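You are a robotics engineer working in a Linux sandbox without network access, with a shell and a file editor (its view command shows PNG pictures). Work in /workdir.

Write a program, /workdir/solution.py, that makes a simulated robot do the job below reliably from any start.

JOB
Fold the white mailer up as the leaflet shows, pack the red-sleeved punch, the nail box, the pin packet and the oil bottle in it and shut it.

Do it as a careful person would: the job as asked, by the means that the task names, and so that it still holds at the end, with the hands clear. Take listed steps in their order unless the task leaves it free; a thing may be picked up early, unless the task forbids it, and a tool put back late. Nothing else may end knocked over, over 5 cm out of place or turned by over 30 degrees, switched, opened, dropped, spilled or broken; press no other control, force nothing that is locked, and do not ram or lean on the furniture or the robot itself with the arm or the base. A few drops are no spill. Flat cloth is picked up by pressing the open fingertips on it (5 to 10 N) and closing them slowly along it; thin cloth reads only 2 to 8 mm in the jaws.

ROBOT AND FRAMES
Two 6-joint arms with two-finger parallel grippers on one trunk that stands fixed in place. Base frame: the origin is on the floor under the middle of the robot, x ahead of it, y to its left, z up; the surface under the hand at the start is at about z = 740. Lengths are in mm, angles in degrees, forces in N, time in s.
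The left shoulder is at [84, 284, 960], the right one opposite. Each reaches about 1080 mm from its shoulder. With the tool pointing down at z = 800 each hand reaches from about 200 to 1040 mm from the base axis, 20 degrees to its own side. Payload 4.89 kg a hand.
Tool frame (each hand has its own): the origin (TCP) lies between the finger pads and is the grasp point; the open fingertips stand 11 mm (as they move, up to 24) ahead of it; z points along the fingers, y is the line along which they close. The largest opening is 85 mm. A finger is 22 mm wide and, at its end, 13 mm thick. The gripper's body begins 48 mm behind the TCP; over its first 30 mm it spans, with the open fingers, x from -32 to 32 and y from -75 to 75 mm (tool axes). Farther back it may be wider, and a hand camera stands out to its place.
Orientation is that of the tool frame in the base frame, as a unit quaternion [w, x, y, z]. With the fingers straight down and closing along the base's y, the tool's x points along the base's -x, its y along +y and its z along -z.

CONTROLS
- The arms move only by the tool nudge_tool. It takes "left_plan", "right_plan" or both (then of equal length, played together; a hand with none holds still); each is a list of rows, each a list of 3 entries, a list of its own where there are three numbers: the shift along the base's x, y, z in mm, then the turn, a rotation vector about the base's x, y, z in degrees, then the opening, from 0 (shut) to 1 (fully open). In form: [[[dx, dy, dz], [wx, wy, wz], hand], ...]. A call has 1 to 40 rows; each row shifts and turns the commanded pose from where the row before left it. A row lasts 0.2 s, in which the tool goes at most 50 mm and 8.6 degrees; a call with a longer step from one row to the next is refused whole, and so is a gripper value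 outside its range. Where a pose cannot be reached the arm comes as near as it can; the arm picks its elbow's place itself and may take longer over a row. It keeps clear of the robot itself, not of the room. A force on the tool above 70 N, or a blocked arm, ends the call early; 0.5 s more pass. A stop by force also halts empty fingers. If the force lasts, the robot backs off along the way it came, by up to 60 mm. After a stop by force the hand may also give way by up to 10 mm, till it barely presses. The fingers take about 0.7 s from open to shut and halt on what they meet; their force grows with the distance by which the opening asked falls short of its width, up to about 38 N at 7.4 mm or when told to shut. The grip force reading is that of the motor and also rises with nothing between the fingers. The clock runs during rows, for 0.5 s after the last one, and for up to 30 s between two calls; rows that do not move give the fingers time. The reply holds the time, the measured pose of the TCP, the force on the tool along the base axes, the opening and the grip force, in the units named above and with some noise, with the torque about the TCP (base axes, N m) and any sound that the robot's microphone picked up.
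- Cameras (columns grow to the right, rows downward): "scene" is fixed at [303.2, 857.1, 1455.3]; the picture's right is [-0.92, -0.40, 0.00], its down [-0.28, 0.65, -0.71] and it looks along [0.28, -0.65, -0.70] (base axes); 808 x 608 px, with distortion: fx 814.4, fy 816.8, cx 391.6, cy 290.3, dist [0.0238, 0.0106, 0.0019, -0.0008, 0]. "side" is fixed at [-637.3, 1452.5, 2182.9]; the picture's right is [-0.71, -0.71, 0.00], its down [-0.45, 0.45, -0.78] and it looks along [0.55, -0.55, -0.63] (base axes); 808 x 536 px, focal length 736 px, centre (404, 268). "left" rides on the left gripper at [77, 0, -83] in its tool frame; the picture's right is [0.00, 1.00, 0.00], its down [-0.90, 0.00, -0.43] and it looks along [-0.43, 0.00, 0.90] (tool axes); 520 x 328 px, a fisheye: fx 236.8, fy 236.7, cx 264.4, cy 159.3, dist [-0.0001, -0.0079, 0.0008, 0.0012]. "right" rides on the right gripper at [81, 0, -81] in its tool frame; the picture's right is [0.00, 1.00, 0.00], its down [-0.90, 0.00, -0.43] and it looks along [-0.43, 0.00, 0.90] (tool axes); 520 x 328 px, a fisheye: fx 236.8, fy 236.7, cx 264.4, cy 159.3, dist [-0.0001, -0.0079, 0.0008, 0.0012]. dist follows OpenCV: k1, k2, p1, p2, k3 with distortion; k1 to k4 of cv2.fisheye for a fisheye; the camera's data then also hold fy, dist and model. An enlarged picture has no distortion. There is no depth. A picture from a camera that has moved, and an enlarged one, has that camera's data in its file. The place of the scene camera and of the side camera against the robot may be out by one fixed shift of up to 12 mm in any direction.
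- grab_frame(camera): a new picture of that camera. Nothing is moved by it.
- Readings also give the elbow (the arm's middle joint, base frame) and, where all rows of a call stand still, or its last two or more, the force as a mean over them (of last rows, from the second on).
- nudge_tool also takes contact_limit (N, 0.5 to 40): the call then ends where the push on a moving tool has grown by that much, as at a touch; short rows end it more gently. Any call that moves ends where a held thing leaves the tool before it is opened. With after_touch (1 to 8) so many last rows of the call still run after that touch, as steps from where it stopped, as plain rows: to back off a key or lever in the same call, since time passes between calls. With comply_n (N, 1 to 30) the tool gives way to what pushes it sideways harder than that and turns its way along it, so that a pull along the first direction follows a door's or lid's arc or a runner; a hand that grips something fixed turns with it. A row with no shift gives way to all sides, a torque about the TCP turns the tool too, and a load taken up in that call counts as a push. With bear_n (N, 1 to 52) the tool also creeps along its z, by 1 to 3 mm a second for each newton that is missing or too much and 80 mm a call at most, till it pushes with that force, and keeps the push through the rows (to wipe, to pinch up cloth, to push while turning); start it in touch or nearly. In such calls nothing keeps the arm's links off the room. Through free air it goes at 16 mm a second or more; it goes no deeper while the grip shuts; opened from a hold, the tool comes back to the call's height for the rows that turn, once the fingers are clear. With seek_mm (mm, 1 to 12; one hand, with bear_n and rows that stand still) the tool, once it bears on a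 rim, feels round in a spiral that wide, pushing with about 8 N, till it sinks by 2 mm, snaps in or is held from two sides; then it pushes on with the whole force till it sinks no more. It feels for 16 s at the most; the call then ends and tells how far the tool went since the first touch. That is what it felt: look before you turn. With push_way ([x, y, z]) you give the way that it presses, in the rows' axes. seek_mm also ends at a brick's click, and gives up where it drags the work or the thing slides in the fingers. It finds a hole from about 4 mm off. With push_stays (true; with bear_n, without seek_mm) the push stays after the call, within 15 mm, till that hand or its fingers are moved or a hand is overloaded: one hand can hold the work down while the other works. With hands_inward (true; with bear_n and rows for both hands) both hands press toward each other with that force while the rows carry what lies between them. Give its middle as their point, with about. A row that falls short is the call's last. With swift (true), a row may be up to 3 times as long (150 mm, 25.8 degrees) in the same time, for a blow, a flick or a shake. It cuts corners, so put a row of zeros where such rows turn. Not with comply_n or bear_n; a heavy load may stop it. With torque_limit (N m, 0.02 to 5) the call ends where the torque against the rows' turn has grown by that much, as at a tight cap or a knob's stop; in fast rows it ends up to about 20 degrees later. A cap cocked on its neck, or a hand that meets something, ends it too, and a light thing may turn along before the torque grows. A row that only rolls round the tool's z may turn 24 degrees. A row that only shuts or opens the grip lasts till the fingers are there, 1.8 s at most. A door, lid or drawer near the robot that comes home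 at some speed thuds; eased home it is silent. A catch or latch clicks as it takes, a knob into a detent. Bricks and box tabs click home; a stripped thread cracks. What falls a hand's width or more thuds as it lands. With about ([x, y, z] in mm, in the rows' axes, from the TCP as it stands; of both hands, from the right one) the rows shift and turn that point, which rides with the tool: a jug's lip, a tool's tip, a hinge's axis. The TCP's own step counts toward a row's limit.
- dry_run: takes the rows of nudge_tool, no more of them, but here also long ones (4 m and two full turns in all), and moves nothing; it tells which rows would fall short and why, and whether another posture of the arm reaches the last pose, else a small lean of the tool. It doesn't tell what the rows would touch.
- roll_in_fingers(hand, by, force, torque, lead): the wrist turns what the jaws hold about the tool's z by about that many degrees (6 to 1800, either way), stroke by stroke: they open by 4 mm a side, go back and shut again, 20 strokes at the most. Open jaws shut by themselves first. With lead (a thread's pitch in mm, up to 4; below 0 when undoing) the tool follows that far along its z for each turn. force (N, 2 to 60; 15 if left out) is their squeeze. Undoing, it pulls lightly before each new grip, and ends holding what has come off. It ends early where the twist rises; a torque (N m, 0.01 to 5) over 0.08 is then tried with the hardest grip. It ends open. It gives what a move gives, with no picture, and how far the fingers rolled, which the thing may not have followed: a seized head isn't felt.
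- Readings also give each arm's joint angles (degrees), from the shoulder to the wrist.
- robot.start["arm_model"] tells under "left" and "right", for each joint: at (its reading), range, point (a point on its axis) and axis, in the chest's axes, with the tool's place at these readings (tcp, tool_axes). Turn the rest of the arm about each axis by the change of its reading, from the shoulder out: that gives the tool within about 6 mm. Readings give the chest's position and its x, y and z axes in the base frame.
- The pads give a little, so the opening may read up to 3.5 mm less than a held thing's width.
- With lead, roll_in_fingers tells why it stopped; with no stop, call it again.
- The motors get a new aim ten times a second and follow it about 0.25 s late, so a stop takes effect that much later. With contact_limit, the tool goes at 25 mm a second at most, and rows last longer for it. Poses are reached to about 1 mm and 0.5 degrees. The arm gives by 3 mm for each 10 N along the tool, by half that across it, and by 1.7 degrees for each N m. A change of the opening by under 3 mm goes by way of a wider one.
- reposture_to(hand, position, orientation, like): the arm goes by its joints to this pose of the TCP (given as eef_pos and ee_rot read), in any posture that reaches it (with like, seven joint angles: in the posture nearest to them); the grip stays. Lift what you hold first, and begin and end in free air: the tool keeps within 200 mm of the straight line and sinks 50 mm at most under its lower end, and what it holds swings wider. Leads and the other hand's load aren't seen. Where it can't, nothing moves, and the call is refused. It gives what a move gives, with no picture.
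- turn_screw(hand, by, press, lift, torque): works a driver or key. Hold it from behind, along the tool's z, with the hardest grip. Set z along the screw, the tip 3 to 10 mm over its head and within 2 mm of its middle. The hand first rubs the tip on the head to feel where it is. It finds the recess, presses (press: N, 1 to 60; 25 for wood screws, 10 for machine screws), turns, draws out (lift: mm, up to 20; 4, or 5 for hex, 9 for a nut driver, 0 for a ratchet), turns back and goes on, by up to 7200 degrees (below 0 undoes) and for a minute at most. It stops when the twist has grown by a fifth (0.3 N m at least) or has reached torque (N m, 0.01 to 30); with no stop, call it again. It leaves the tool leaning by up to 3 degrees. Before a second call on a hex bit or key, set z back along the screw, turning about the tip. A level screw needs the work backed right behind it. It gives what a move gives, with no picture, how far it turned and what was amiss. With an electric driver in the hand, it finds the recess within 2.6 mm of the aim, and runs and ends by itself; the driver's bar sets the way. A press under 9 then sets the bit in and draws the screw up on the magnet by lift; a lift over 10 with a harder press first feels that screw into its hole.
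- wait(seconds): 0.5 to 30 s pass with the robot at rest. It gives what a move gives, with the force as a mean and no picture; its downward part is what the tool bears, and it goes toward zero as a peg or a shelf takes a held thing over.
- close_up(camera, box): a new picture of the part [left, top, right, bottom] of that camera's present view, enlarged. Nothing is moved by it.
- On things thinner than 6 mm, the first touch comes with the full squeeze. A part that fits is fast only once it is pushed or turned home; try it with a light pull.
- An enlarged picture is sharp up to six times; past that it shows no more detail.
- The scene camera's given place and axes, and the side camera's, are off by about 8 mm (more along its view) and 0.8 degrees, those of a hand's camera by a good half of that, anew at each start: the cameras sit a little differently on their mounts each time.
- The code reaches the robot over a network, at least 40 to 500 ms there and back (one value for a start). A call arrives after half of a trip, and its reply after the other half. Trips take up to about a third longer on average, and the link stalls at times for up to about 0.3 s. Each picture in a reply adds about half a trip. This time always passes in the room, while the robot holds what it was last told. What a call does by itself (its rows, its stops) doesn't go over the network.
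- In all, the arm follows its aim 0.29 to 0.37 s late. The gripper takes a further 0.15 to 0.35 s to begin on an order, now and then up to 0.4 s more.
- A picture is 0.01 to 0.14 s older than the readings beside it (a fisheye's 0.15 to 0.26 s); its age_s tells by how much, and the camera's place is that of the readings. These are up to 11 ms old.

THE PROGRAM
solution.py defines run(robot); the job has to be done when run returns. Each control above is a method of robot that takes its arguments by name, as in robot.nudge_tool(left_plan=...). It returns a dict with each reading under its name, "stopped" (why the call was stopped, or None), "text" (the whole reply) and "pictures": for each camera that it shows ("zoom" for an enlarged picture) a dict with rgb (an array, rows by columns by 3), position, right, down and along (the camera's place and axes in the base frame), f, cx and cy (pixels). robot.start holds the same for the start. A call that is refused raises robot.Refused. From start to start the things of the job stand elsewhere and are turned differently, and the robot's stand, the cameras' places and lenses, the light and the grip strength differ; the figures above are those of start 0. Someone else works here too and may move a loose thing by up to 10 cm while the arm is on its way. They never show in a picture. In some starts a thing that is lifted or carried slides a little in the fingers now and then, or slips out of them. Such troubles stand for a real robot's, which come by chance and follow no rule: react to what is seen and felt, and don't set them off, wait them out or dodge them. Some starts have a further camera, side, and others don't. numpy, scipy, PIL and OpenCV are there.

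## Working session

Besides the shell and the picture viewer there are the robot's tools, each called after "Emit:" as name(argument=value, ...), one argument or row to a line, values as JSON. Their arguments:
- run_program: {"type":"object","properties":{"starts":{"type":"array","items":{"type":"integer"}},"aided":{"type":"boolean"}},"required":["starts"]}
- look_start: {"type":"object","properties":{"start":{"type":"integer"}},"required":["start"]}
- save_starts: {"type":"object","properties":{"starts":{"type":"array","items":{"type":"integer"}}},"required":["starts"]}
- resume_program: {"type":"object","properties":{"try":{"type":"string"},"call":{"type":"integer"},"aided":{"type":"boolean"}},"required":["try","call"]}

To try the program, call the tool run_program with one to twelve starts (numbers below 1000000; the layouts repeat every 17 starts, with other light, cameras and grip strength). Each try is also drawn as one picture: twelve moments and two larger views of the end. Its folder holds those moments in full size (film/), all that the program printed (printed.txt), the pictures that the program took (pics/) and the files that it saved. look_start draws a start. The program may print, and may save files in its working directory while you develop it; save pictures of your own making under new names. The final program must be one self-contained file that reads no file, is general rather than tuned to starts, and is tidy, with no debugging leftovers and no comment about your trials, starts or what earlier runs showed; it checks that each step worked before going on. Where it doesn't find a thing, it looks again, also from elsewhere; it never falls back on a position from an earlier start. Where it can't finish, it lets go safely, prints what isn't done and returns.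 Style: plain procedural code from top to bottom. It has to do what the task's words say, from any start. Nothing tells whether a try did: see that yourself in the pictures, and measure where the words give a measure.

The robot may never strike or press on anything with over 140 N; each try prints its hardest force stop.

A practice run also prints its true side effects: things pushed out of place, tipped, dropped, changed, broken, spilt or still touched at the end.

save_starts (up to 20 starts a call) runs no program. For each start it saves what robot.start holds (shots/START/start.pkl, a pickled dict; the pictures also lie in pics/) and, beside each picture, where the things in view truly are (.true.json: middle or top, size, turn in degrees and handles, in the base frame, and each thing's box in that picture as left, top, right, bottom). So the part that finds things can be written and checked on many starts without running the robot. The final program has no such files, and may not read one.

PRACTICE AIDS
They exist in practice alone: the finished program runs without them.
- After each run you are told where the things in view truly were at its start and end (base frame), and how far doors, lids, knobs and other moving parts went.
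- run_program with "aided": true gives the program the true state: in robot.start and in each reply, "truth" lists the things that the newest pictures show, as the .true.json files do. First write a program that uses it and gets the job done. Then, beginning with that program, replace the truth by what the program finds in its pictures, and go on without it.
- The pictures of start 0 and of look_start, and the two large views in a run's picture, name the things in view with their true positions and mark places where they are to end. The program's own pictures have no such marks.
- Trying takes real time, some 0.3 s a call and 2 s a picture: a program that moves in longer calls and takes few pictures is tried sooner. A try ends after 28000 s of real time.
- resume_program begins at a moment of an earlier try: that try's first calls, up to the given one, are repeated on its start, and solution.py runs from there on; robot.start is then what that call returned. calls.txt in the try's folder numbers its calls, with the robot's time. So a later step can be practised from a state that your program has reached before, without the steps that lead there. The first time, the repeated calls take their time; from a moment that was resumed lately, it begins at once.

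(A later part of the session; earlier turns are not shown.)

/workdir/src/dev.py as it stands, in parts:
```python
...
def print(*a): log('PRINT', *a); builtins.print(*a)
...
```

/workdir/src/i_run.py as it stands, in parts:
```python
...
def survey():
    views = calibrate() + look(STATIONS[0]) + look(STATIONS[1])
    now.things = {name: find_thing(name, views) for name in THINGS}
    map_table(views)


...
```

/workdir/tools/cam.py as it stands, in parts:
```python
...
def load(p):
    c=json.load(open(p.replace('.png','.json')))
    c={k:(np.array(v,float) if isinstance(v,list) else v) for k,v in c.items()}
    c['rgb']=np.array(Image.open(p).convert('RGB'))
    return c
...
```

View /workdir/runs/054_start7/film.png

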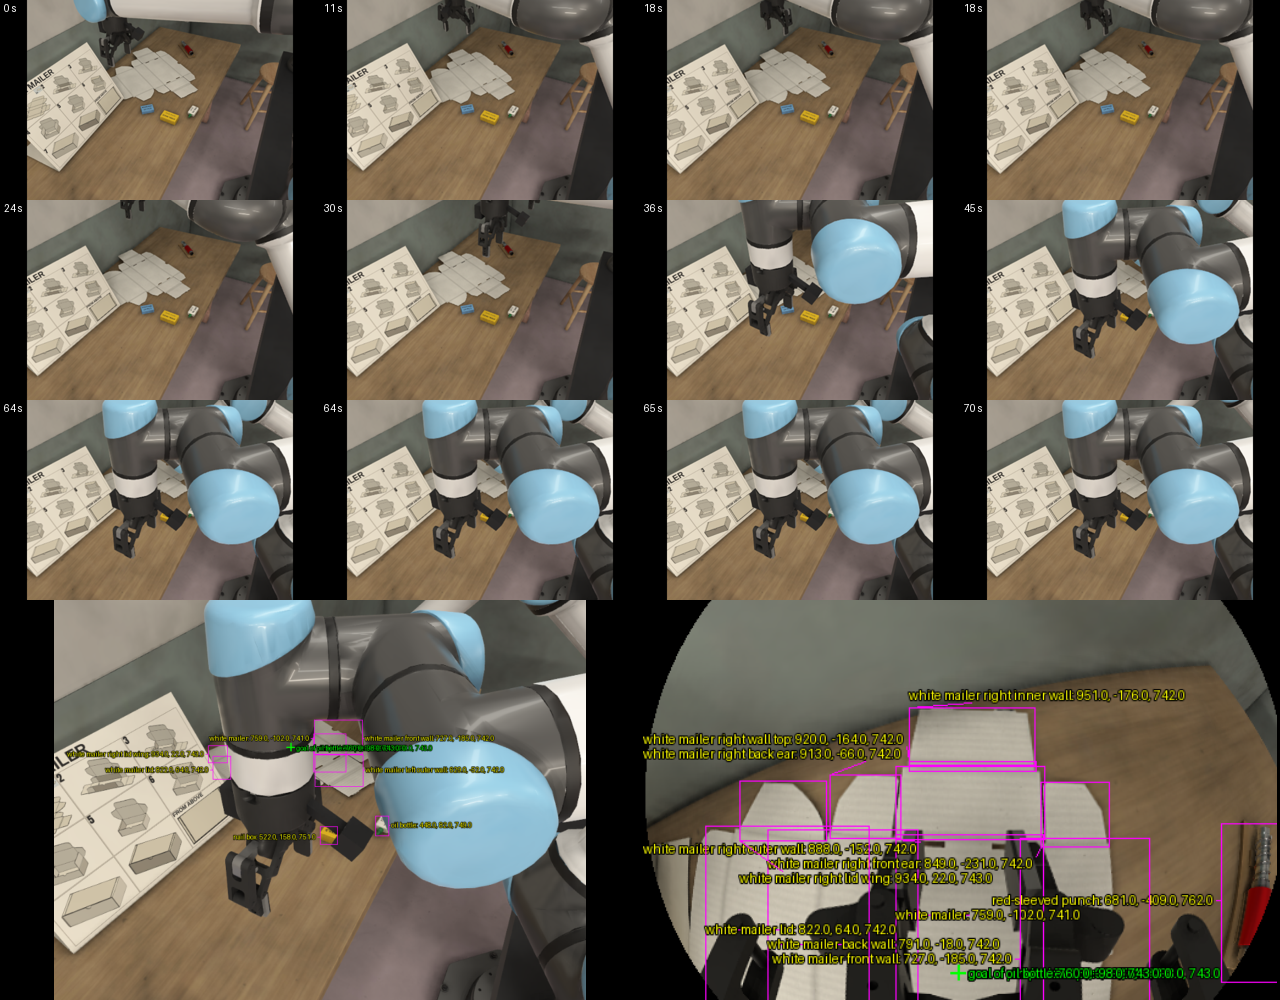

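```bash
cd /workdir; python3 - <<'E'
import json,glob,pickle,numpy as np
for k in range(17):
    T={}
    for f in glob.glob(f'shots/{k}/pics/*.true.json'):
        d=json.load(open(f))
        for t in (d if isinstance(d,list) else d.get('things',d.get('truth',[]))): T[t['name']]=t
    m=T['white mailer']; big={n[13:]:t['now'] for n,t in T.items() if abs(t.get('now',0))>1}
    print(k,m['centre'],m['yaw'],m['tilt'],T.get('leaflet',{}).get('centre'),T.get('leaflet',{}).get('yaw'),big)
for f in sorted(glob.glob('runs/04[89]*/survey.pkl')):
    d=pickle.load(open(f,'rb')); print(f,[(t['centre'],t['yaw'],t['tilt']) for v in d['D'][::2] for t in v['truth'] if t['name']=='white mailer'])
E
python3 - <<'E'
from PIL import Image
import glob
ims=[Image.open(sorted(glob.glob(f'/workdir/shots/{k}/pics/*scene.png'))[0]).convert('RGB') for k in (1,10,15,9)]
W=Image.new('RGB',(1616,1216))
for i,im in enumerate(ims): W.paste(im,(808*(i%2),608*(i//2)))
W.resize((1400,1053)).save('/workdir/v/s.png')
E
```

```text
0 [538.0, 71.0, 741.0] -113.0 0 [796.0, 475.0, 873.0] -84.0 {}
1 [602.0, 94.0, 746.0] -121.0 3 [780.0, 513.0, 873.0] -92.0 {'back wall': -2.8}
2 [568.0, -81.0, 741.0] -38.0 0 [817.0, 471.0, 873.0] -88.0 {}
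3 [609.0, -106.0, 741.0] 57.0 0 [855.0, 369.0, 873.0] -82.0 {}
4 [575.0, -139.0, 741.0] -86.0 0 None None {}
5 [765.0, -58.0, 741.0] 18.0 0 [929.0, 444.0, 873.0] -86.0 {}
6 [721.0, 20.0, 741.0] 53.0 0 [939.0, 500.0, 873.0] -90.0 {}
7 [715.0, -142.0, 749.0] -27.0 4 [858.0, 354.0, 873.0] -87.0 {'left front ear': 2.9, 'right outer wall': -1.2, 'left outer wall': 3.4, 'left lid wing': 3.6}
8 [770.0, -105.0, 742.0] -43.0 0 None None {}
9 [771.0, -9.0, 741.0] 92.0 0 None None {}
10 [650.0, -16.0, 743.0] -44.0 1 [844.0, 379.0, 873.0] -91.0 {'right outer wall': -1.5}
11 [475.0, -44.0, 741.0] -97.0 0 [830.0, 364.0, 873.0] -89.0 {}
12 [706.0, -139.0, 741.0] 145.0 0 [883.0, 281.0, 873.0] -90.0 {}
13 [678.0, -26.0, 741.0] -70.0 0 [934.0, 509.0, 873.0] -91.0 {}
14 [602.0, 27.0, 741.0] -40.0 0 [773.0, 508.0, 873.0] -95.0 {}
15 [673.0, -43.0, 743.0] -116.0 2 [861.0, 334.0, 873.0] -89.0 {}
16 [506.0, -86.0, 741.0] -67.0 0 [839.0, 350.0, 873.0] -90.0 {}
runs/048_start7/survey.pkl [([717.0, -131.0, 750.0], -26.0, 4), ([722.0, -122.0, 750.0], -26.0, 4), ([737.0, -117.0, 746.0], -23.0, 2), ([758.0, -100.0, 752.0], -19.0, 5), ([758.0, -95.0, 748.0], -19.0, 3)]
runs/049_start12/survey.pkl [([706.0, -139.0, 741.0], 145.0, 0), ([706.0, -139.0, 741.0], 145.0, 0), ([706.0, -139.0, 741.0], 145.0, 0), ([706.0, -139.0, 741.0], 145.0, 0), ([706.0, -139.0, 741.0], 145.0, 0)]
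runs/049_start15/survey.pkl [([674.0, -42.0, 743.0], -116.0, 2), ([674.0, -42.0, 743.0], -116.0, 2), ([675.0, -41.0, 743.0], -116.0, 2), ([677.0, -38.0, 743.0], -116.0, 2), ([678.0, -36.0, 743.0], -116.0, 2)]
runs/049_start5/survey.pkl [([765.0, -58.0, 741.0], 18.0, 0), ([765.0, -58.0, 741.0], 18.0, 0), ([765.0, -58.0, 741.0], 18.0, 0), ([765.0, -58.0, 741.0], 18.0, 0), ([765.0, -58.0, 741.0], 18.0, 0)]
```

View /workdir/v/s.png

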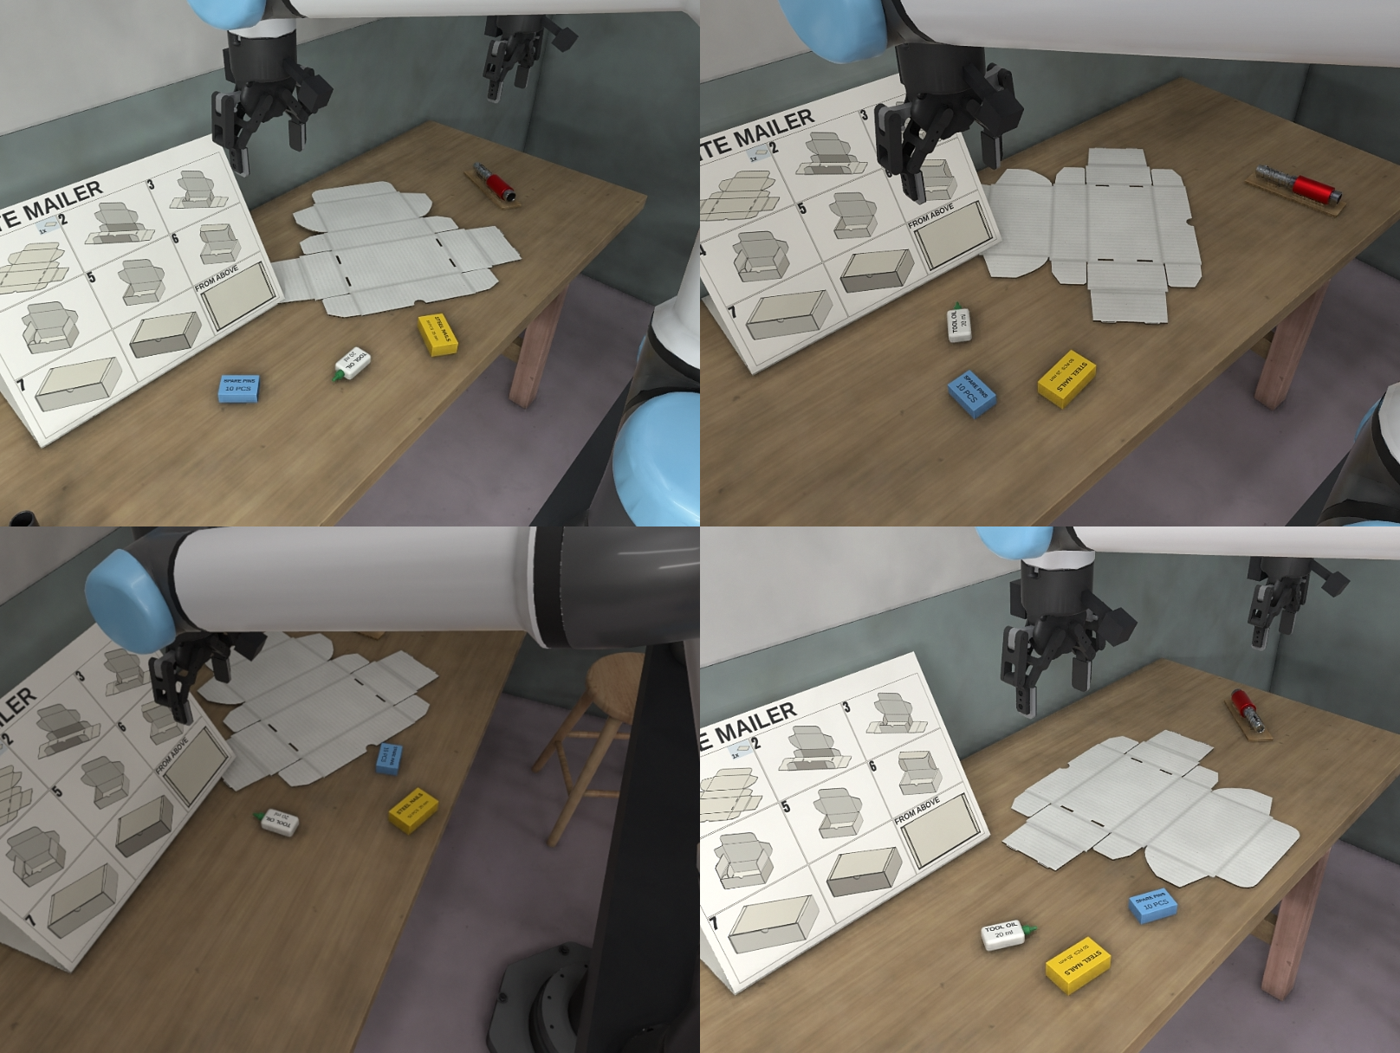

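```bash
cd /workdir; cat mk2; wc -l src/*; cat src/a_base.py src/b_arms.py
```

```text
#!/bin/bash
cd /workdir; cat src/[a-i]_*.py "$@" > solution.py; python3 -m py_compile solution.py; wc -l solution.py
   69 src/a_base.py
  234 src/b_arms.py
  315 src/c_see.py
   82 src/d_look.py
  134 src/dev.py
  255 src/e_fold.py
  117 src/f_pack.py
   96 src/g_shut.py
  231 src/h_plan.py
   98 src/i_run.py
 1631 total
"""Fold the white mailer, pack the four things in it and shut it.

Lengths are in mm and angles in degrees. The mailer's own frame has its origin on the table under
the middle of its floor, u along the front wall to the right, v toward the lid and z up.
"""
import re
from types import SimpleNamespace

import cv2
import numpy as np
from scipy.spatial.transform import Rotation

HANDS = ('left', 'right')
TABLE = 740.0
CARD = 3.0
FULL = 85.0
UP = np.array([0.0, 0.0, 1.0])
FEET = {'left': np.array([60.0, 420.0, 960.0]), 'right': np.array([60.0, -420.0, 960.0])}

now = SimpleNamespace()


class Trouble(Exception):
    """A step that could not be done."""


# ---------------------------------------------------------------- geometry

def vec(*values):
    return np.array(values, float)


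def unit(v):
    v = np.asarray(v, float)
    return v / np.linalg.norm(v, axis=-1, keepdims=True)


def sin(angle):
    return np.sin(np.radians(angle))


def cos(angle):
    return np.cos(np.radians(angle))


def wrap(angle):
    return (angle + 180) % 360 - 180


def heading(v):
    return np.degrees(np.arctan2(v[1], v[0]))


def flat(angle):
    return vec(cos(angle), sin(angle), 0)


def turn(axis, angle):
    return spin(unit(axis) * np.radians(angle))


def spin(rotvec):
    return Rotation.from_rotvec(rotvec).as_matrix()


def grid(*axes):
    return np.stack(np.meshgrid(*axes, indexing='ij'), -1).reshape(-1, len(axes)).astype(float)


# ---------------------------------------------------------------- tool poses
# A waypoint is (place, axes, opening, least number of rows); None keeps what was before.

def pointing(camera_way, z=(0, 0, -1)):
    """Tool axes with the fingers along z and the camera on the given side."""
    z = unit(z)
    x = unit(camera_way - z * (z @ camera_way))
    return np.stack([x, np.cross(z, x), z], 1)


def leaning(angle, toward, camera_way=None):
    """Tool axes that lean from the upright toward one side."""
    toward = unit(toward)
    return pointing(toward if camera_way is None else camera_way, -toward * sin(angle) - UP * cos(angle))


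def rolled(angle):
    """Upright tool axes; at zero the camera is on the robot's side."""
    return pointing(-flat(angle))


UPRIGHT = pointing((0, -1, 0))


def finger_reach(opening):
    """How far the fingertips stand ahead of the TCP."""
    return np.sqrt(57.2 ** 2 - (opening / 2 - 5.7) ** 2) - 32.8


def tip_at(point, axes, opening, rows=1):
    return point - axes[:, 2] * finger_reach(opening), axes, opening, rows


def at(point, axes, opening=0, x=0, y=0, rows=1):
    """The fingertips' point (x, y) at a point of the mailer's frame, mirrored to the side at work."""
    to_base = now.axes * (now.side, 1, 1)
    point = now.origin + to_base @ (point - x * axes[:, 0] - y * axes[:, 1])
    return tip_at(point, pointing(to_base @ axes[:, 0], to_base @ axes[:, 2]), opening, rows)


def stay(rows, opening=None):
    return None, None, opening, rows


def shifted(hand, by, rows=1):
    return now.aim[hand][0] + by, None, None, rows


def within_reach(hand, place, axes):
    """The place, drawn toward the arm's foot as far as the arm needs."""
    places = place + np.outer(np.arange(0, 200, 10), unit((FEET[hand] - place) * (1, 1, 0)))
    strains = posture(hand, places, axes)[0]
    return places[np.argmax(strains < strains.min() + 1)] if np.linalg.norm(place - FEET[hand]) > 600 else place


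def over(hand, waypoint, height):
    """The way to a waypoint that keeps this height over the table until it is above it."""
    start, end = (within_reach(hand, vec(*place[:2], max(place[2], TABLE + height)), axes)
                  for place, axes, *_ in (now.aim[hand], waypoint))
    return [(start, None, None, 1), (end, waypoint[1], waypoint[2], 1), waypoint]


def set_frame(place, yaw):
    now.origin, now.axes = vec(place[0], place[1], TABLE), turn(UP, yaw)


def work_on(side):
    """Choose the right (1) or left (-1) side. Returns the hand that holds and the hand that folds."""
    now.side = side
    return HANDS[::side]


# ---------------------------------------------------------------- arms

def posture(hand, place, axes):
    """How far past its easy range the arm is at these poses, its last joint's angle, and its wrist's parts."""
    side = 1 if hand == 'left' else -1
    z = axes[..., 2]
    wrist = place - 242 * z
    out = wrist - FEET[hand]
    bearing = np.arctan2(out[..., 1], out[..., 0])
    bearing += side * np.arcsin(134 / np.maximum(np.hypot(out[..., 0], out[..., 1]), 134))
    normal = np.stack([-np.sin(bearing), np.cos(bearing), 0 * bearing], -1)
    link = unit(np.cross(z, normal) + 1e-9)
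    span = np.linalg.norm(out - 100 * link + 134 * side * normal, axis=-1)
    roll = np.degrees(np.arctan2((np.cross(link, axes[..., 0]) * z).sum(-1), -(link * axes[..., 0]).sum(-1)))
    strain = np.maximum.reduce([span - 795, 225 - span, 3 * (abs(roll) - 160), 0 * span])
    return strain, roll, np.stack([wrist, wrist - 100 * link, wrist - 100 * link + 134 * side * normal], -2)


def measured(hand):
    w, x, y, z = now.reply[hand + '_ee_rot']
    return vec(*now.reply[hand + '_eef_pos']), Rotation.from_quat([x, y, z, w]).as_matrix()


def force(hand):
    return vec(*now.reply[hand + '_contact_force'])


def width(hand):
    return now.reply[hand + '_width']


def resync(hand, share=1.0):
    """Bring the kept aim in line with the measured pose, less what the arm gives under its load."""
    (place, axes), push, (aim_place, aim_axes, opening) = measured(hand), force(hand), now.aim[hand]
    if np.linalg.norm(push) > 2.5:
        place = place - 0.15 * push - 0.15 * (push @ axes[:, 2]) * axes[:, 2]
    off = Rotation.from_matrix(axes @ aim_axes.T).as_rotvec()
    now.aim[hand] = aim_place + share * (place - aim_place), spin(share * off) @ aim_axes, opening


def lean_and_roll(axes):
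    across = np.cross(-UP, axes[:, 2])
    lean = unit(across + 1e-12) * np.arctan2(np.linalg.norm(across), -axes[2, 2])
    return lean, heading(-spin(-lean) @ axes[:, 0])


def interpolate(hand, way, step, swing):
    """One pose for each row along the waypoints. The tool rolls the way that its last joint allows."""
    (place, axes, opening), poses = now.aim[hand], []
    for waypoint in way:
        goal, goal_axes, goal_opening = (old if new is None else new for old, new in zip((place, axes, opening), waypoint))
        (lean, roll), (goal_lean, goal_roll) = lean_and_roll(axes), lean_and_roll(goal_axes)
        joint = posture(hand, goal, goal_axes)[1] - posture(hand, place, axes)[1]
        roll_by = joint + wrap(goal_roll - roll - joint)
        count = int(max(waypoint[3], np.ceil(np.linalg.norm(goal - place) / step), np.ceil(abs(roll_by) / swing)))
        while True:
            parts = np.linspace(0, 1, count + 1)
            turns = [spin(lean + (goal_lean - lean) * t) @ rolled(roll + roll_by * t) for t in parts]
            if Rotation.from_matrix([b @ a.T for a, b in zip(turns, turns[1:])]).magnitude().max() <= np.radians(swing):
                break
            count += 1
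        poses += [(place + (goal - place) * t, r, opening + (goal_opening - opening) * t) for t, r in zip(parts[1:], turns[1:])]
        place, axes, opening = goal, goal_axes, goal_opening
    return poses


def rows_for(hand, poses):
    return [[(b[0] - a[0]).tolist(), Rotation.from_matrix(b[1] @ a[1].T).as_rotvec(degrees=True).tolist(),
             float(np.clip(b[2] / FULL, 0, 1))] for a, b in zip([now.aim[hand]] + poses, poses)]


def move(ways, step=45, swing=8, **options):
    """Take each hand along its waypoints. Tells whether a touch that was asked for ended the move."""
    plans = {hand: interpolate(hand, way, step, swing) for hand, way in ways.items()}
    if now.rehearsal is not None:
        for hand, plan in plans.items():
            now.rehearsal[hand] += plan
            now.aim[hand] = plan[-1]
        return False
    while any(plans.values()):
        count = min(40, max(map(len, plans.values())))
        for hand, plan in plans.items():
            plan += [(plan or [now.aim[hand]])[-1]] * (count - len(plan))
        try:
            now.reply = now.robot.nudge_tool(**{hand + '_plan': rows_for(hand, plan[:count])
                                                for hand, plan in plans.items()}, **options)
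        except now.robot.Refused as refusal:
            raise Trouble(f'a move was refused: {refusal}')
        text, stopped = now.reply['text'], now.reply['stopped'] or ''
        row = re.search(r'row (\d+)', stopped)
        count = int(np.clip(int(row.group(1)), 1, count)) if row else count
        now.clicks += text.count('click')
        for hand, plan in plans.items():
            now.aim[hand] = plan[count - 1]
            if stopped or 'bear_n' in options or 'out of reach' in text:
                resync(hand)
            elif np.linalg.norm(force(hand)) < 2.5:
                resync(hand, 0.3)
            plan[:count] = interpolate(hand, [plan[count - 1] + (1,)], step, swing) if stopped else []
        for hand, least in list(now.held.items()):
            if width(hand) < least:
                del now.held[hand]
                raise Trouble(f'the {hand} hand lost its hold')
        if 'out of reach' in text:
            raise Trouble('a pose was out of reach')
        if 'as was asked' in stopped:
            return True
        if stopped and 'held thing' not in stopped:
            raise Trouble(stopped)
    return False


def feel_along(hand, way, limit=12):
    """Go slowly along a way that should be free."""
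    if move({hand: way}, contact_limit=limit):
        raise Trouble(f'the {hand} hand met something in its way')


def bear(hand, newtons, way=(stay(6),)):
    """Press down with this force, and go on pressing until the hand is moved again."""
    move({hand: way}, bear_n=newtons, push_stays=True, push_way=[0, 0, -1])


def press_at(hand, waypoint, newtons):
    """Come down gently on what lies at the waypoint and press on it."""
    if move({hand: [waypoint]}, contact_limit=5) and now.aim[hand][0][2] > waypoint[0][2] + 10:
        raise Trouble(f'the {hand} hand met something too high up')
    bear(hand, newtons)


def check_hold(hand, least, most, what):
    """Make sure that the jaws have shut on a thing this wide, and watch the hold from now on."""
    if now.rehearsal is None:
        if not least <= width(hand) <= most:
            raise Trouble(f'the {hand} hand missed {what}')
        now.held[hand] = least


def let_go(hand, opening, lift=110):
    now.held.pop(hand, None)
    move({hand: [shifted(hand, 3 * UP), stay(3, opening), shifted(hand, lift * UP, 3)]})


def park(hand):
    move({hand: over(hand, (vec(430, 500 if hand == 'left' else -500, 1060), rolled(0), FULL, 1), 320)})


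def withdraw():
    """Put down what is held, open a little and draw both hands back the way that their fingers point."""
    for hand in HANDS:
        if now.aim[hand][0][2] > TABLE + 280 and hand not in now.held:
            continue
        try:
            if now.held.pop(hand, None) and force(hand)[2] < 3:
                move({hand: [shifted(hand, (TABLE + 5 - now.aim[hand][0][2]) * UP)]}, contact_limit=5)
            back = -50 * now.aim[hand][1][:, 2]
            move({hand: [shifted(hand, 2 * UP), stay(3, min(FULL, width(hand) + 10)), shifted(hand, back, 5),
                         shifted(hand, back + 60 * UP, 3)]})
        except Trouble as trouble:
            print(trouble)
```

```bash
cd /workdir; cat src/c_see.py
```

```text
# ---------------------------------------------------------------- pictures

def prepare(hand, picture):
    """A hand camera's picture with its colours taken relative to the table's wood."""
    rgb = picture['rgb'].astype(np.float32) + 3
    warmth = np.log(rgb[..., 0] / rgb[..., 2])
    warm = (warmth > 0.3) & (warmth < 0.9) & (rgb[..., 0] > 50)
    if warm.sum() > 8000 or hand not in now.wood:
        now.wood[hand] = np.median(rgb[warm], 0)
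    rgb /= now.wood[hand]
    r, g, b = np.moveaxis(np.log(cv2.GaussianBlur(rgb, (0, 0), 0.7)), -1, 0)
    cool, green = b - r, g - (r + b) / 2
    return SimpleNamespace(
        hand=hand, lens=picture, slip=np.zeros(6), tint=rgb[..., 2] - rgb[..., 0],
        wood=(abs(cool) < 0.17) & (abs(green) < 0.1) & (r > -0.9),
        card=(cool > 0.24) & (cool < 0.6) & (abs(green) < 0.09) & (b > -0.1),
        white=(cool > 0.24) & (cool < 0.6) & (abs(green) < 0.09) & (b > 0.4),
        red=(cool < -0.4) & (green < -0.35),
        yellow=(cool < -0.35) & (green > 0.12) & (r > -0.3),
        blue=(cool > 0.66) & (b > 0.1) & (green > -0.1),
        green=(green > 0.2) & (cool > -0.1) & (cool < 0.8) & (g > -1.2))


def camera(view):
    """The camera's place and axes, corrected for how it sits on its mount."""
    lens = view.lens
    axes = np.stack([lens['right'], lens['down'], lens['along']], 1)
    error = now.mount[view.hand] + view.slip
    return lens['position'] + axes @ error[:3], axes @ spin(error[3:])


def bend(lens, angle):
    k, square = lens['dist'], angle * angle
    return angle * (1 + square * (k[0] + square * (k[1] + square * (k[2] + square * k[3]))))


def project(view, points):
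    place, axes = camera(view)
    lens, d = view.lens, (points - place) @ axes
    r = np.hypot(d[..., 0], d[..., 1]) + 1e-9
    scale = bend(lens, np.minimum(np.arctan2(r, d[..., 2]), 1.5)) / r
    return d[..., :2] * scale[..., None] * (lens['f'], lens['fy']) + (lens['cx'], lens['cy'])


def back_project(view, pixels, z):
    """Where the rays through these pixels meet the level z."""
    place, axes = camera(view)
    lens = view.lens
    d = (pixels - (lens['cx'], lens['cy'])) / (lens['f'], lens['fy'])
    r = np.linalg.norm(d, axis=1, keepdims=True) + 1e-9
    angle = 2 * r - bend(lens, r)
    rays = np.hstack([d / r * np.sin(angle), np.cos(angle)]) @ axes.T
    return place + rays * (z - place[2]) / np.minimum(rays[:, 2:], -0.05)


def lookup(image, pixels):
    """The image's values at the nearest pixels; zero outside it."""
    x, y = np.moveaxis(np.rint(pixels).astype(int), -1, 0)
    inside = (x >= 0) & (x < image.shape[1]) & (y >= 0) & (y < image.shape[0])
    return image[np.where(inside, y, 0), np.where(inside, x, 0)] * inside


# ---------------------------------------------------------------- the mailer's model

def cut_panels():
    """Each panel of the flat blank: its parent, a point on its crease, its way out and its outline."""
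    def across(half):
        return half + [(-u, v) for u, v in half[::-1]]

    def along(half):
        return half + [(u, -v) for u, v in half[::-1]]

    corner = [(72 + 20 * cos(a), 268 + 20 * sin(a)) for a in range(0, 91, 30)]
    ear = [(104.8, 61), (158.8, 61), (158.8, 101), (135, 115.3), (104.8, 117.2)]
    wing = [(96.8, 122), (112, 126.3), (125.3, 137), (140.6, 156.8), (148, 170), (148, 209), (96.8, 227.5)]
    inner = [(175.9, 56), (233.4, 53), (233.4, 42), (235.4, 40), (235.4, 20), (233.4, 18)]
    panels = {
        'floor': (None, (0, 0), 0, across([(108.3, -59), (108.3, 59)])),
        'front': ('floor', (0, -59), -90, across([(5, -110), (10.5, -119.2), (104.8, -119.2), (104.8, -59)])),
        'back': ('floor', (0, 59), 90, across([(104.8, 59), (104.8, 120)])),
        'lid': ('back', (0, 120), 90, across([(96.8, 120), (96.8, 235)])),
        'tuck': ('lid', (0, 235), 90, across([(92, 235)] + corner))}
    for s, name in ((1, 'right '), (-1, 'left ')):
        for part, parent, u, outline in (
                ('front ear', 'front', 104.8, [(u, -v) for u, v in ear]),
                ('back ear', 'back', 104.8, ear),
                ('wing', 'lid', 96.8, wing),
                ('outer', 'floor', 108.3, along([(108.3, 60.3), (169.1, 60.3)])),
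                ('top', name + 'outer', 169.1, along([(169.1, 58), (175.9, 58)])),
                ('inner', name + 'top', 175.9, along(inner))):
            panels[name + part] = (parent, (s * u, 0), 90 - 90 * s, [(s * a, b) for a, b in outline])
    return panels


PANELS = cut_panels()


def rim(outline):
    """Points along an outline, on both faces of the card, with the outline's direction there."""
    points, ways = [], []
    for a, b in zip(np.array(outline, float), np.roll(outline, -1, 0)):
        count = int(np.ceil(np.linalg.norm(b - a) / 7))
        points += [a + (b - a) * i / count for i in range(count)]
        ways += [unit(b - a) * (i > 0) for i in range(count)]
    return (np.vstack([np.c_[points, np.full(len(points), z)] for z in (0, CARD)]),
            np.vstack([np.c_[ways, np.zeros(len(ways))]] * 2))


RIMS = {name: rim(panel[3]) for name, panel in PANELS.items()}


def pose_mailer(box):
    """The rim points of the folded mailer in the base frame, and each crease's place, axis and panels."""
    frames, creases, points, ways, owners = {None: (box.axes, box.origin)}, {}, [], [], []
    for name, (parent, at, way, _) in PANELS.items():
        axes, origin = frames[parent]
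        at, axis = vec(*at, CARD / 2), flat(way - 90)
        fold = turn(axis, box.folds.get(name, 0))
        frames[name] = axes @ fold, origin + axes @ (at - fold @ at)
        creases[name] = origin + axes @ at, axes @ axis, []
        above = name
        while above:
            creases[above][2].append(name)
            above = PANELS[above][0]
        points.append(RIMS[name][0] @ frames[name][0].T + frames[name][1])
        ways.append(RIMS[name][1] @ frames[name][0].T)
        owners += [name] * len(points[-1])
    return np.vstack(points), np.vstack(ways), np.array(owners), creases


def silhouette(view, points, owners, zoom=1):
    mask = np.zeros(np.multiply(view.wood.shape, zoom), np.uint8)
    pixels = np.rint(((project(view, points) + 0.5) * zoom - 0.5) * 16).astype(np.int32)
    for name in PANELS:
        for face in np.split(pixels[owners == name], 2):
            cv2.fillPoly(mask, [face], 1, shift=4)
    return cv2.morphologyEx(mask, cv2.MORPH_CLOSE, np.ones((4 * zoom + 1,) * 2, np.uint8))


def outline_in(view, points, ways, owners):
    """The rim points on the mailer's outline in this view: their numbers, pixels, outward normals,
    and how far the outline shifts outward for each mm that they move."""
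    mask = silhouette(view, points, owners, 3)
    pixels = project(view, points)
    along = project(view, points + ways) - pixels
    normals = unit(along[:, ::-1] * (1, -1) + 1e-9)
    ahead, behind = (lookup(mask, (pixels + d * normals) * 3 + 1) for d in (0.8, -0.8))
    normals *= np.where(ahead, -1, 1)[:, None]
    keep = np.flatnonzero((ahead != behind) & (np.linalg.norm(along, axis=1) > 0.1))
    pixels, normals = pixels[keep], normals[keep]
    gains = np.stack([((project(view, points[keep] + e) - pixels) * normals).sum(1) for e in np.eye(3)], 1)
    return keep, pixels, normals, gains


def edge_offsets(view, pixels, normals, span):
    """How far along each normal the card gives way to wood, and whether it does so within the span."""
    steps = np.arange(-span - 3, span + 3.1, 0.5)
    line = (pixels[:, None] + steps[:, None] * normals[:, None]).astype(np.float32)
    tint = cv2.remap(view.tint, line[..., 0], line[..., 1], cv2.INTER_LINEAR)
    drop = cv2.GaussianBlur(tint[:, :-4] - tint[:, 4:], (7, 1), 1.2)[:, 3:-3]
    valid = lookup(view.card, line[:, 1:-11]) & lookup(view.wood, line[:, 11:-1])
    best = np.argmax(drop[:, 1:-1] * valid * np.exp(-(steps[6:-6] / span) ** 2 / 4), 1)
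    before, at, after = (drop[np.arange(len(best)), best + i] for i in range(3))
    offsets = steps[6:-6][best] + np.clip((before - after) / np.minimum(before - 2 * at + after, -1e-6) / 4, -0.5, 0.5)
    return offsets, valid[np.arange(len(best)), best] & (at > 0.08)


def search_mailer(views, box, reach, swing, step):
    """Move the model to where, within this reach and swing, its outline best parts card from wood."""
    points, ways, owners, _ = pose_mailer(box)
    shifts = grid(np.arange(-reach, reach + 1, step), np.arange(-reach, reach + 1, step), [0])
    yaws = np.arange(-swing, swing + 0.1, step / 3)
    scores = np.zeros((len(yaws), len(shifts)))
    for view in views:
        keep, _, _, gains = outline_in(view, points, ways, owners)
        few = slice(None, None, len(keep) // 70 + 1)
        edge, out = points[keep[few]] - box.origin, unit(gains[few] * (1, 1, 0)) * step
        for i, yaw in enumerate(yaws):
            inner, outer = (project(view, (edge + d) @ turn(UP, yaw).T + box.origin + shifts[:, None])
                            for d in (-out, out))
            card, wood = lookup(view.card, inner), lookup(view.wood, outer)
            scores[i] += (card & wood).sum(1) - lookup(view.wood, inner).sum(1)
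    i, j = np.unravel_index(scores.argmax(), scores.shape)
    box.origin, box.axes = box.origin + shifts[j], turn(UP, yaws[i]) @ box.axes


def search_folds(views, box, names):
    """Turn each of these creases, and the next one with it, to where the model covers the most white and the least wood."""
    worths = [view.white * 1.2 - view.wood * 0.8 - 0.2 for view in views]
    expected = {name: box.folds.setdefault(name, 0) for name in names}

    def score(folds):
        points, _, owners, _ = pose_mailer(SimpleNamespace(origin=box.origin, axes=box.axes, folds=folds))
        return (sum((silhouette(view, points, owners) * worth).sum() for view, worth in zip(views, worths))
                - sum(abs(folds[name] - expected[name]) for name in names))

    for name in names:
        options = [{**box.folds, name: angle, child: next_angle} for child in names if PANELS[child][0] == name
                   for angle, next_angle in grid(range(0, 91, 15), range(0, 91, 15))]
        box.folds = max([box.folds] + options, key=score)
    for name in names * 2:
        box.folds = max([box.folds] + [{**box.folds, name: angle} for angle in range(0, 100, 8)], key=score)


def fit_mailer(views, box, loose, rise=0.5, learn=False):
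    """Fit the model's pose and its loose creases (name: how unsure) to its outline in the views.

    rise tells how far its floor may be off the table. With learn, the cameras' mounts are fitted too.
    Returns the share of the outline that is seen where it should be, and how unsure the pose stays.
    """
    first, count = dict(box.folds), 6 + len(loose)
    mount = [3, 3, 3, 0.005, 0.005, 0.005]
    unsure = np.concatenate([[50, 50, rise, rise / 130, rise / 130, 0.5], np.radians(list(loose.values())),
                             np.multiply(mount * 2, 1 if learn else 1e-4)]
                            + [np.multiply(mount, 0.25 if now.calibrated or learn else 1)] * len(views))
    for span in (10, 8, 6, 4, 3, 2, 2, 2):
        points, ways, owners, creases = pose_mailer(box)
        state = np.concatenate([[0, 0, box.origin[2] - TABLE, -box.axes[1, 2], box.axes[0, 2], 0],
                                [np.radians(box.folds.get(n, 0) - first.get(n, 0)) for n in loose]]
                               + [now.mount[hand] * learn for hand in HANDS] + [view.slip for view in views])
        matrix, pull, hits, shown = np.diag(unsure ** -2.0), -state / unsure ** 2, 0, 1
        for k, view in enumerate(views):
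            keep, pixels, normals, gains = outline_in(view, points, ways, owners)
            if not len(keep):
                continue
            offsets, found = edge_offsets(view, pixels, normals, span)
            at, (place, axes) = points[keep], camera(view)
            slopes = np.zeros((len(keep), len(unsure)))
            slopes[:, :6] = np.c_[gains, np.cross(at - box.origin, gains)]
            for j, name in enumerate(loose):
                pivot, axis, moved = creases[name]
                slopes[:, 6 + j] = np.cross(at - pivot, gains) @ axis * np.isin(owners[keep], moved)
            for block in (HANDS.index(view.hand), 2 + k):
                slopes[:, count + 6 * block:][:, :6] = -np.c_[gains @ axes, np.cross(at - place, gains) @ axes]
            weights = found / (1 + (offsets / (span / 4)) ** 2) / (span / 2.5) ** 2
            matrix += slopes.T @ (slopes * weights[:, None])
            pull += slopes.T @ (offsets * weights)
            hits += (found & (abs(offsets) < 1.2)).sum()
            shown += (lookup(view.wood, pixels + 3 * normals) | lookup(view.wood, pixels - 3 * normals)).sum()
        change = np.linalg.solve(matrix, pull)
        box.origin, box.axes = box.origin + change[:3], spin(change[3:6]) @ box.axes
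        for name, angle in zip(loose, np.degrees(change[6:count])):
            box.folds[name] = box.folds.get(name, 0) + angle
        for held, part in zip([now.mount[hand] for hand in HANDS] + [view.slip for view in views],
                              change[count:].reshape(-1, 6)):
            held += part
    spread = np.sqrt(np.diag(np.linalg.inv(matrix)))
    return hits / shown, max(spread[0], spread[1], spread[5] * 100)


# ---------------------------------------------------------------- the things to pack

THINGS = {
    'punch': ('red', (60, 32, 32)),
    'nail box': ('yellow', (70, 42, 22)),
    'pin packet': ('blue', (55, 36, 18)),
    'oil bottle': ('white', (50, 31, 18))}


def blobs(mask, least):
    """The outlines of a mask's patches."""
    mask = cv2.morphologyEx(mask.astype(np.uint8), cv2.MORPH_CLOSE, np.ones((3, 3), np.uint8))
    outlines = cv2.findContours(mask, cv2.RETR_EXTERNAL, cv2.CHAIN_APPROX_NONE)[0]
    return [outline[:, 0].astype(float) for outline in outlines if len(outline) >= least]


def match_block(view, outline, size, level, rounded):
    """Fit a block of this size, lying on any face at this level, to an outline in the picture."""
    ways, yaws, best = np.arange(0, 180, 7.5), np.arange(180.0), None
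    rays = np.stack([cos(ways), sin(ways)])
    for order in ((0, 1, 2), (0, 2, 1), (1, 2, 0))[:1 if rounded else 3]:
        length, width, height = (size[i] for i in order)
        points = back_project(view, outline, TABLE + level + height / 2)
        low, high = (points[:, :2] @ rays).min(0), (points[:, :2] @ rays).max(0)
        sight = points.mean(0) - camera(view)[0]
        ends, sides = length * abs(cos(ways - yaws[:, None])), width * abs(sin(ways - yaws[:, None]))
        slant = abs(sight[:2] @ rays / sight[2]) * height
        misses = high - low - ends - (np.hypot(sides, slant) if rounded else sides + slant)
        misfits = np.hypot(misses.std(1), 0.4 * misses.mean(1)) + 1.5 * (height > size[2])
        if best is None or misfits.min() < best.misfit:
            centre = vec(*np.linalg.lstsq(rays.T, (low + high) / 2, rcond=None)[0], points[0, 2])
            best = SimpleNamespace(centre=centre, way=flat(yaws[misfits.argmin()]), misfit=misfits.min(),
                                   size=(length, width, height), distance=np.linalg.norm(sight))
    return best


def spot_thing(name, views, near=None):
    """The best match for a thing on the table in these views, or None. Its way points to the shaft or the nozzle."""
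    colour, size = THINGS[name]
    found = []
    for view in views:
        mask, nozzles = getattr(view, colour), None
        if name == 'oil bottle':
            points, _, owners, _ = pose_mailer(now.box)
            mask = mask & (cv2.dilate(silhouette(view, points, owners), np.ones((5, 5), np.uint8)) == 0)
            nozzles = [back_project(view, outline, TABLE + 9).mean(0) for outline in blobs(view.green, 3)]
        for outline in blobs(mask, 16):
            thing = match_block(view, outline, size, 6 * (name == 'punch'), name == 'punch')
            if name == 'punch':
                ends = [lookup(view.wood, project(view, thing.centre + np.outer(s * np.arange(45, 95, 3), thing.way)))
                        for s in (1, -1)]
                thing.way *= 1 if ends[0].sum() < ends[1].sum() else -1
            if nozzles is not None:
                own = [n - thing.centre for n in nozzles if np.linalg.norm(n - thing.centre) < 48]
                if not own:
                    continue
                thing.way *= 1 if own[0] @ thing.way > 0 else -1
            if thing.misfit < 6 and (near is None or np.linalg.norm(thing.centre - near) < 160):
                found.append(thing)
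    for thing in found:
        thing.witnesses = sum(np.linalg.norm(other.centre - thing.centre) < 9 for other in found)
    return min((thing for thing in found if near is not None or thing.witnesses > 1), default=None,
               key=lambda thing: thing.misfit + thing.distance / 150 - thing.witnesses)
```

```bash
cd /workdir; cat src/d_look.py
```

```text
# ---------------------------------------------------------------- looking
# A station is the place of the TCP and the roll of the upright tool.

STATIONS = ({'left': (500, 200, 1120, 0), 'right': (500, -200, 1120, 0)},
            {'left': (450, 480, 1100, 0), 'right': (680, -150, 1100, 0)},
            {'left': (640, 300, 1130, 0), 'right': (470, -420, 1100, 0)})


def go_to(stations):
    move({hand: over(hand, (within_reach(hand, vec(*place), rolled(roll)), rolled(roll), FULL, 1), 300) + [stay(3)]
          for hand, (*place, roll) in stations.items()})


def snap(hand):
    return prepare(hand, now.robot.grab_frame(camera=hand)['pictures'][hand])


def look(stations):
    go_to(stations)
    return [snap(hand) for hand in stations]


def beside_mailer(roll=0):
    x, y, _ = now.origin + (45 * now.axes[:, 1] if angle_of('back') < 15 else 0) - (40 * cos(roll), 0, 0)
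    return {'left': (x, y + 190, 1045, -roll), 'right': (x, y - 190, 1045, roll)}


def find_blank():
    for stations in STATIONS:
        views = look(stations)
        now.box = SimpleNamespace(origin=vec(640, 0, TABLE), axes=np.eye(3), folds={})
        search_mailer(views[1:], now.box, 300, 180, 15)
        search_mailer(views, now.box, 18, 6, 6)
        if fit_mailer(views, now.box, {}, rise=6)[0] > 0.4:
            now.origin, now.axes = now.box.origin, now.box.axes
            return
    raise Trouble('the mailer was not found')


def calibrate():
    """Learn how the hand cameras sit on their mounts from the flat blank, seen with the tools rolled three ways."""
    box = now.box
    for _ in range(5):
        x, y, _ = now.origin + 45 * now.axes[:, 1]
        views = [view for roll, z in ((-80, 1060), (80, 1060), (0, 1130))
                 for view in look({'left': (x, y + 140, z, roll), 'right': (x, y - 140, z, roll)})]
        box.origin, box.axes = now.origin, now.axes
        search_mailer(views[-2:], box, 120, 24, 12)
        search_mailer(views[-2:], box, 12, 4, 4)
        share, _ = fit_mailer(views, box, {'back': 1, 'lid': 1, 'tuck': 1}, rise=4, learn=True)
        now.origin, now.axes = box.origin, box.axes
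        if share > 0.85:
            now.calibrated = True
            return views
    raise Trouble('the blank was not seen clearly')


def look_at_mailer(worked=()):
    """Fit the mailer's model to new pictures. The creases just worked on may stand at any angle."""
    box = now.box
    box.origin, box.axes = now.origin, now.axes
    for roll, reach, swing, step in ((0, 12, 4, 4), (70, 42, 12, 6), (0, 135, 36, 9)):
        views = look(beside_mailer(roll))
        search_mailer(views, box, reach, swing, step)
        search_folds(views, box, list(worked))
        share, unsure = fit_mailer(views, box, {name: 8 if name in worked else 2 for name in list(PANELS)[1:]})
        if share > 0.7 and unsure < 1.5:
            set_frame(box.origin, heading(box.axes[:, 0]))
            return views
    raise Trouble('the mailer was not seen clearly')


def find_thing(name, views):
    """Find a thing in these views, or else in more of them."""
    for stations in STATIONS + STATIONS[:1]:
        thing = spot_thing(name, views)
        if thing:
            return thing
        views = views + look(stations)
    raise Trouble(f'the {name} was not found')
```

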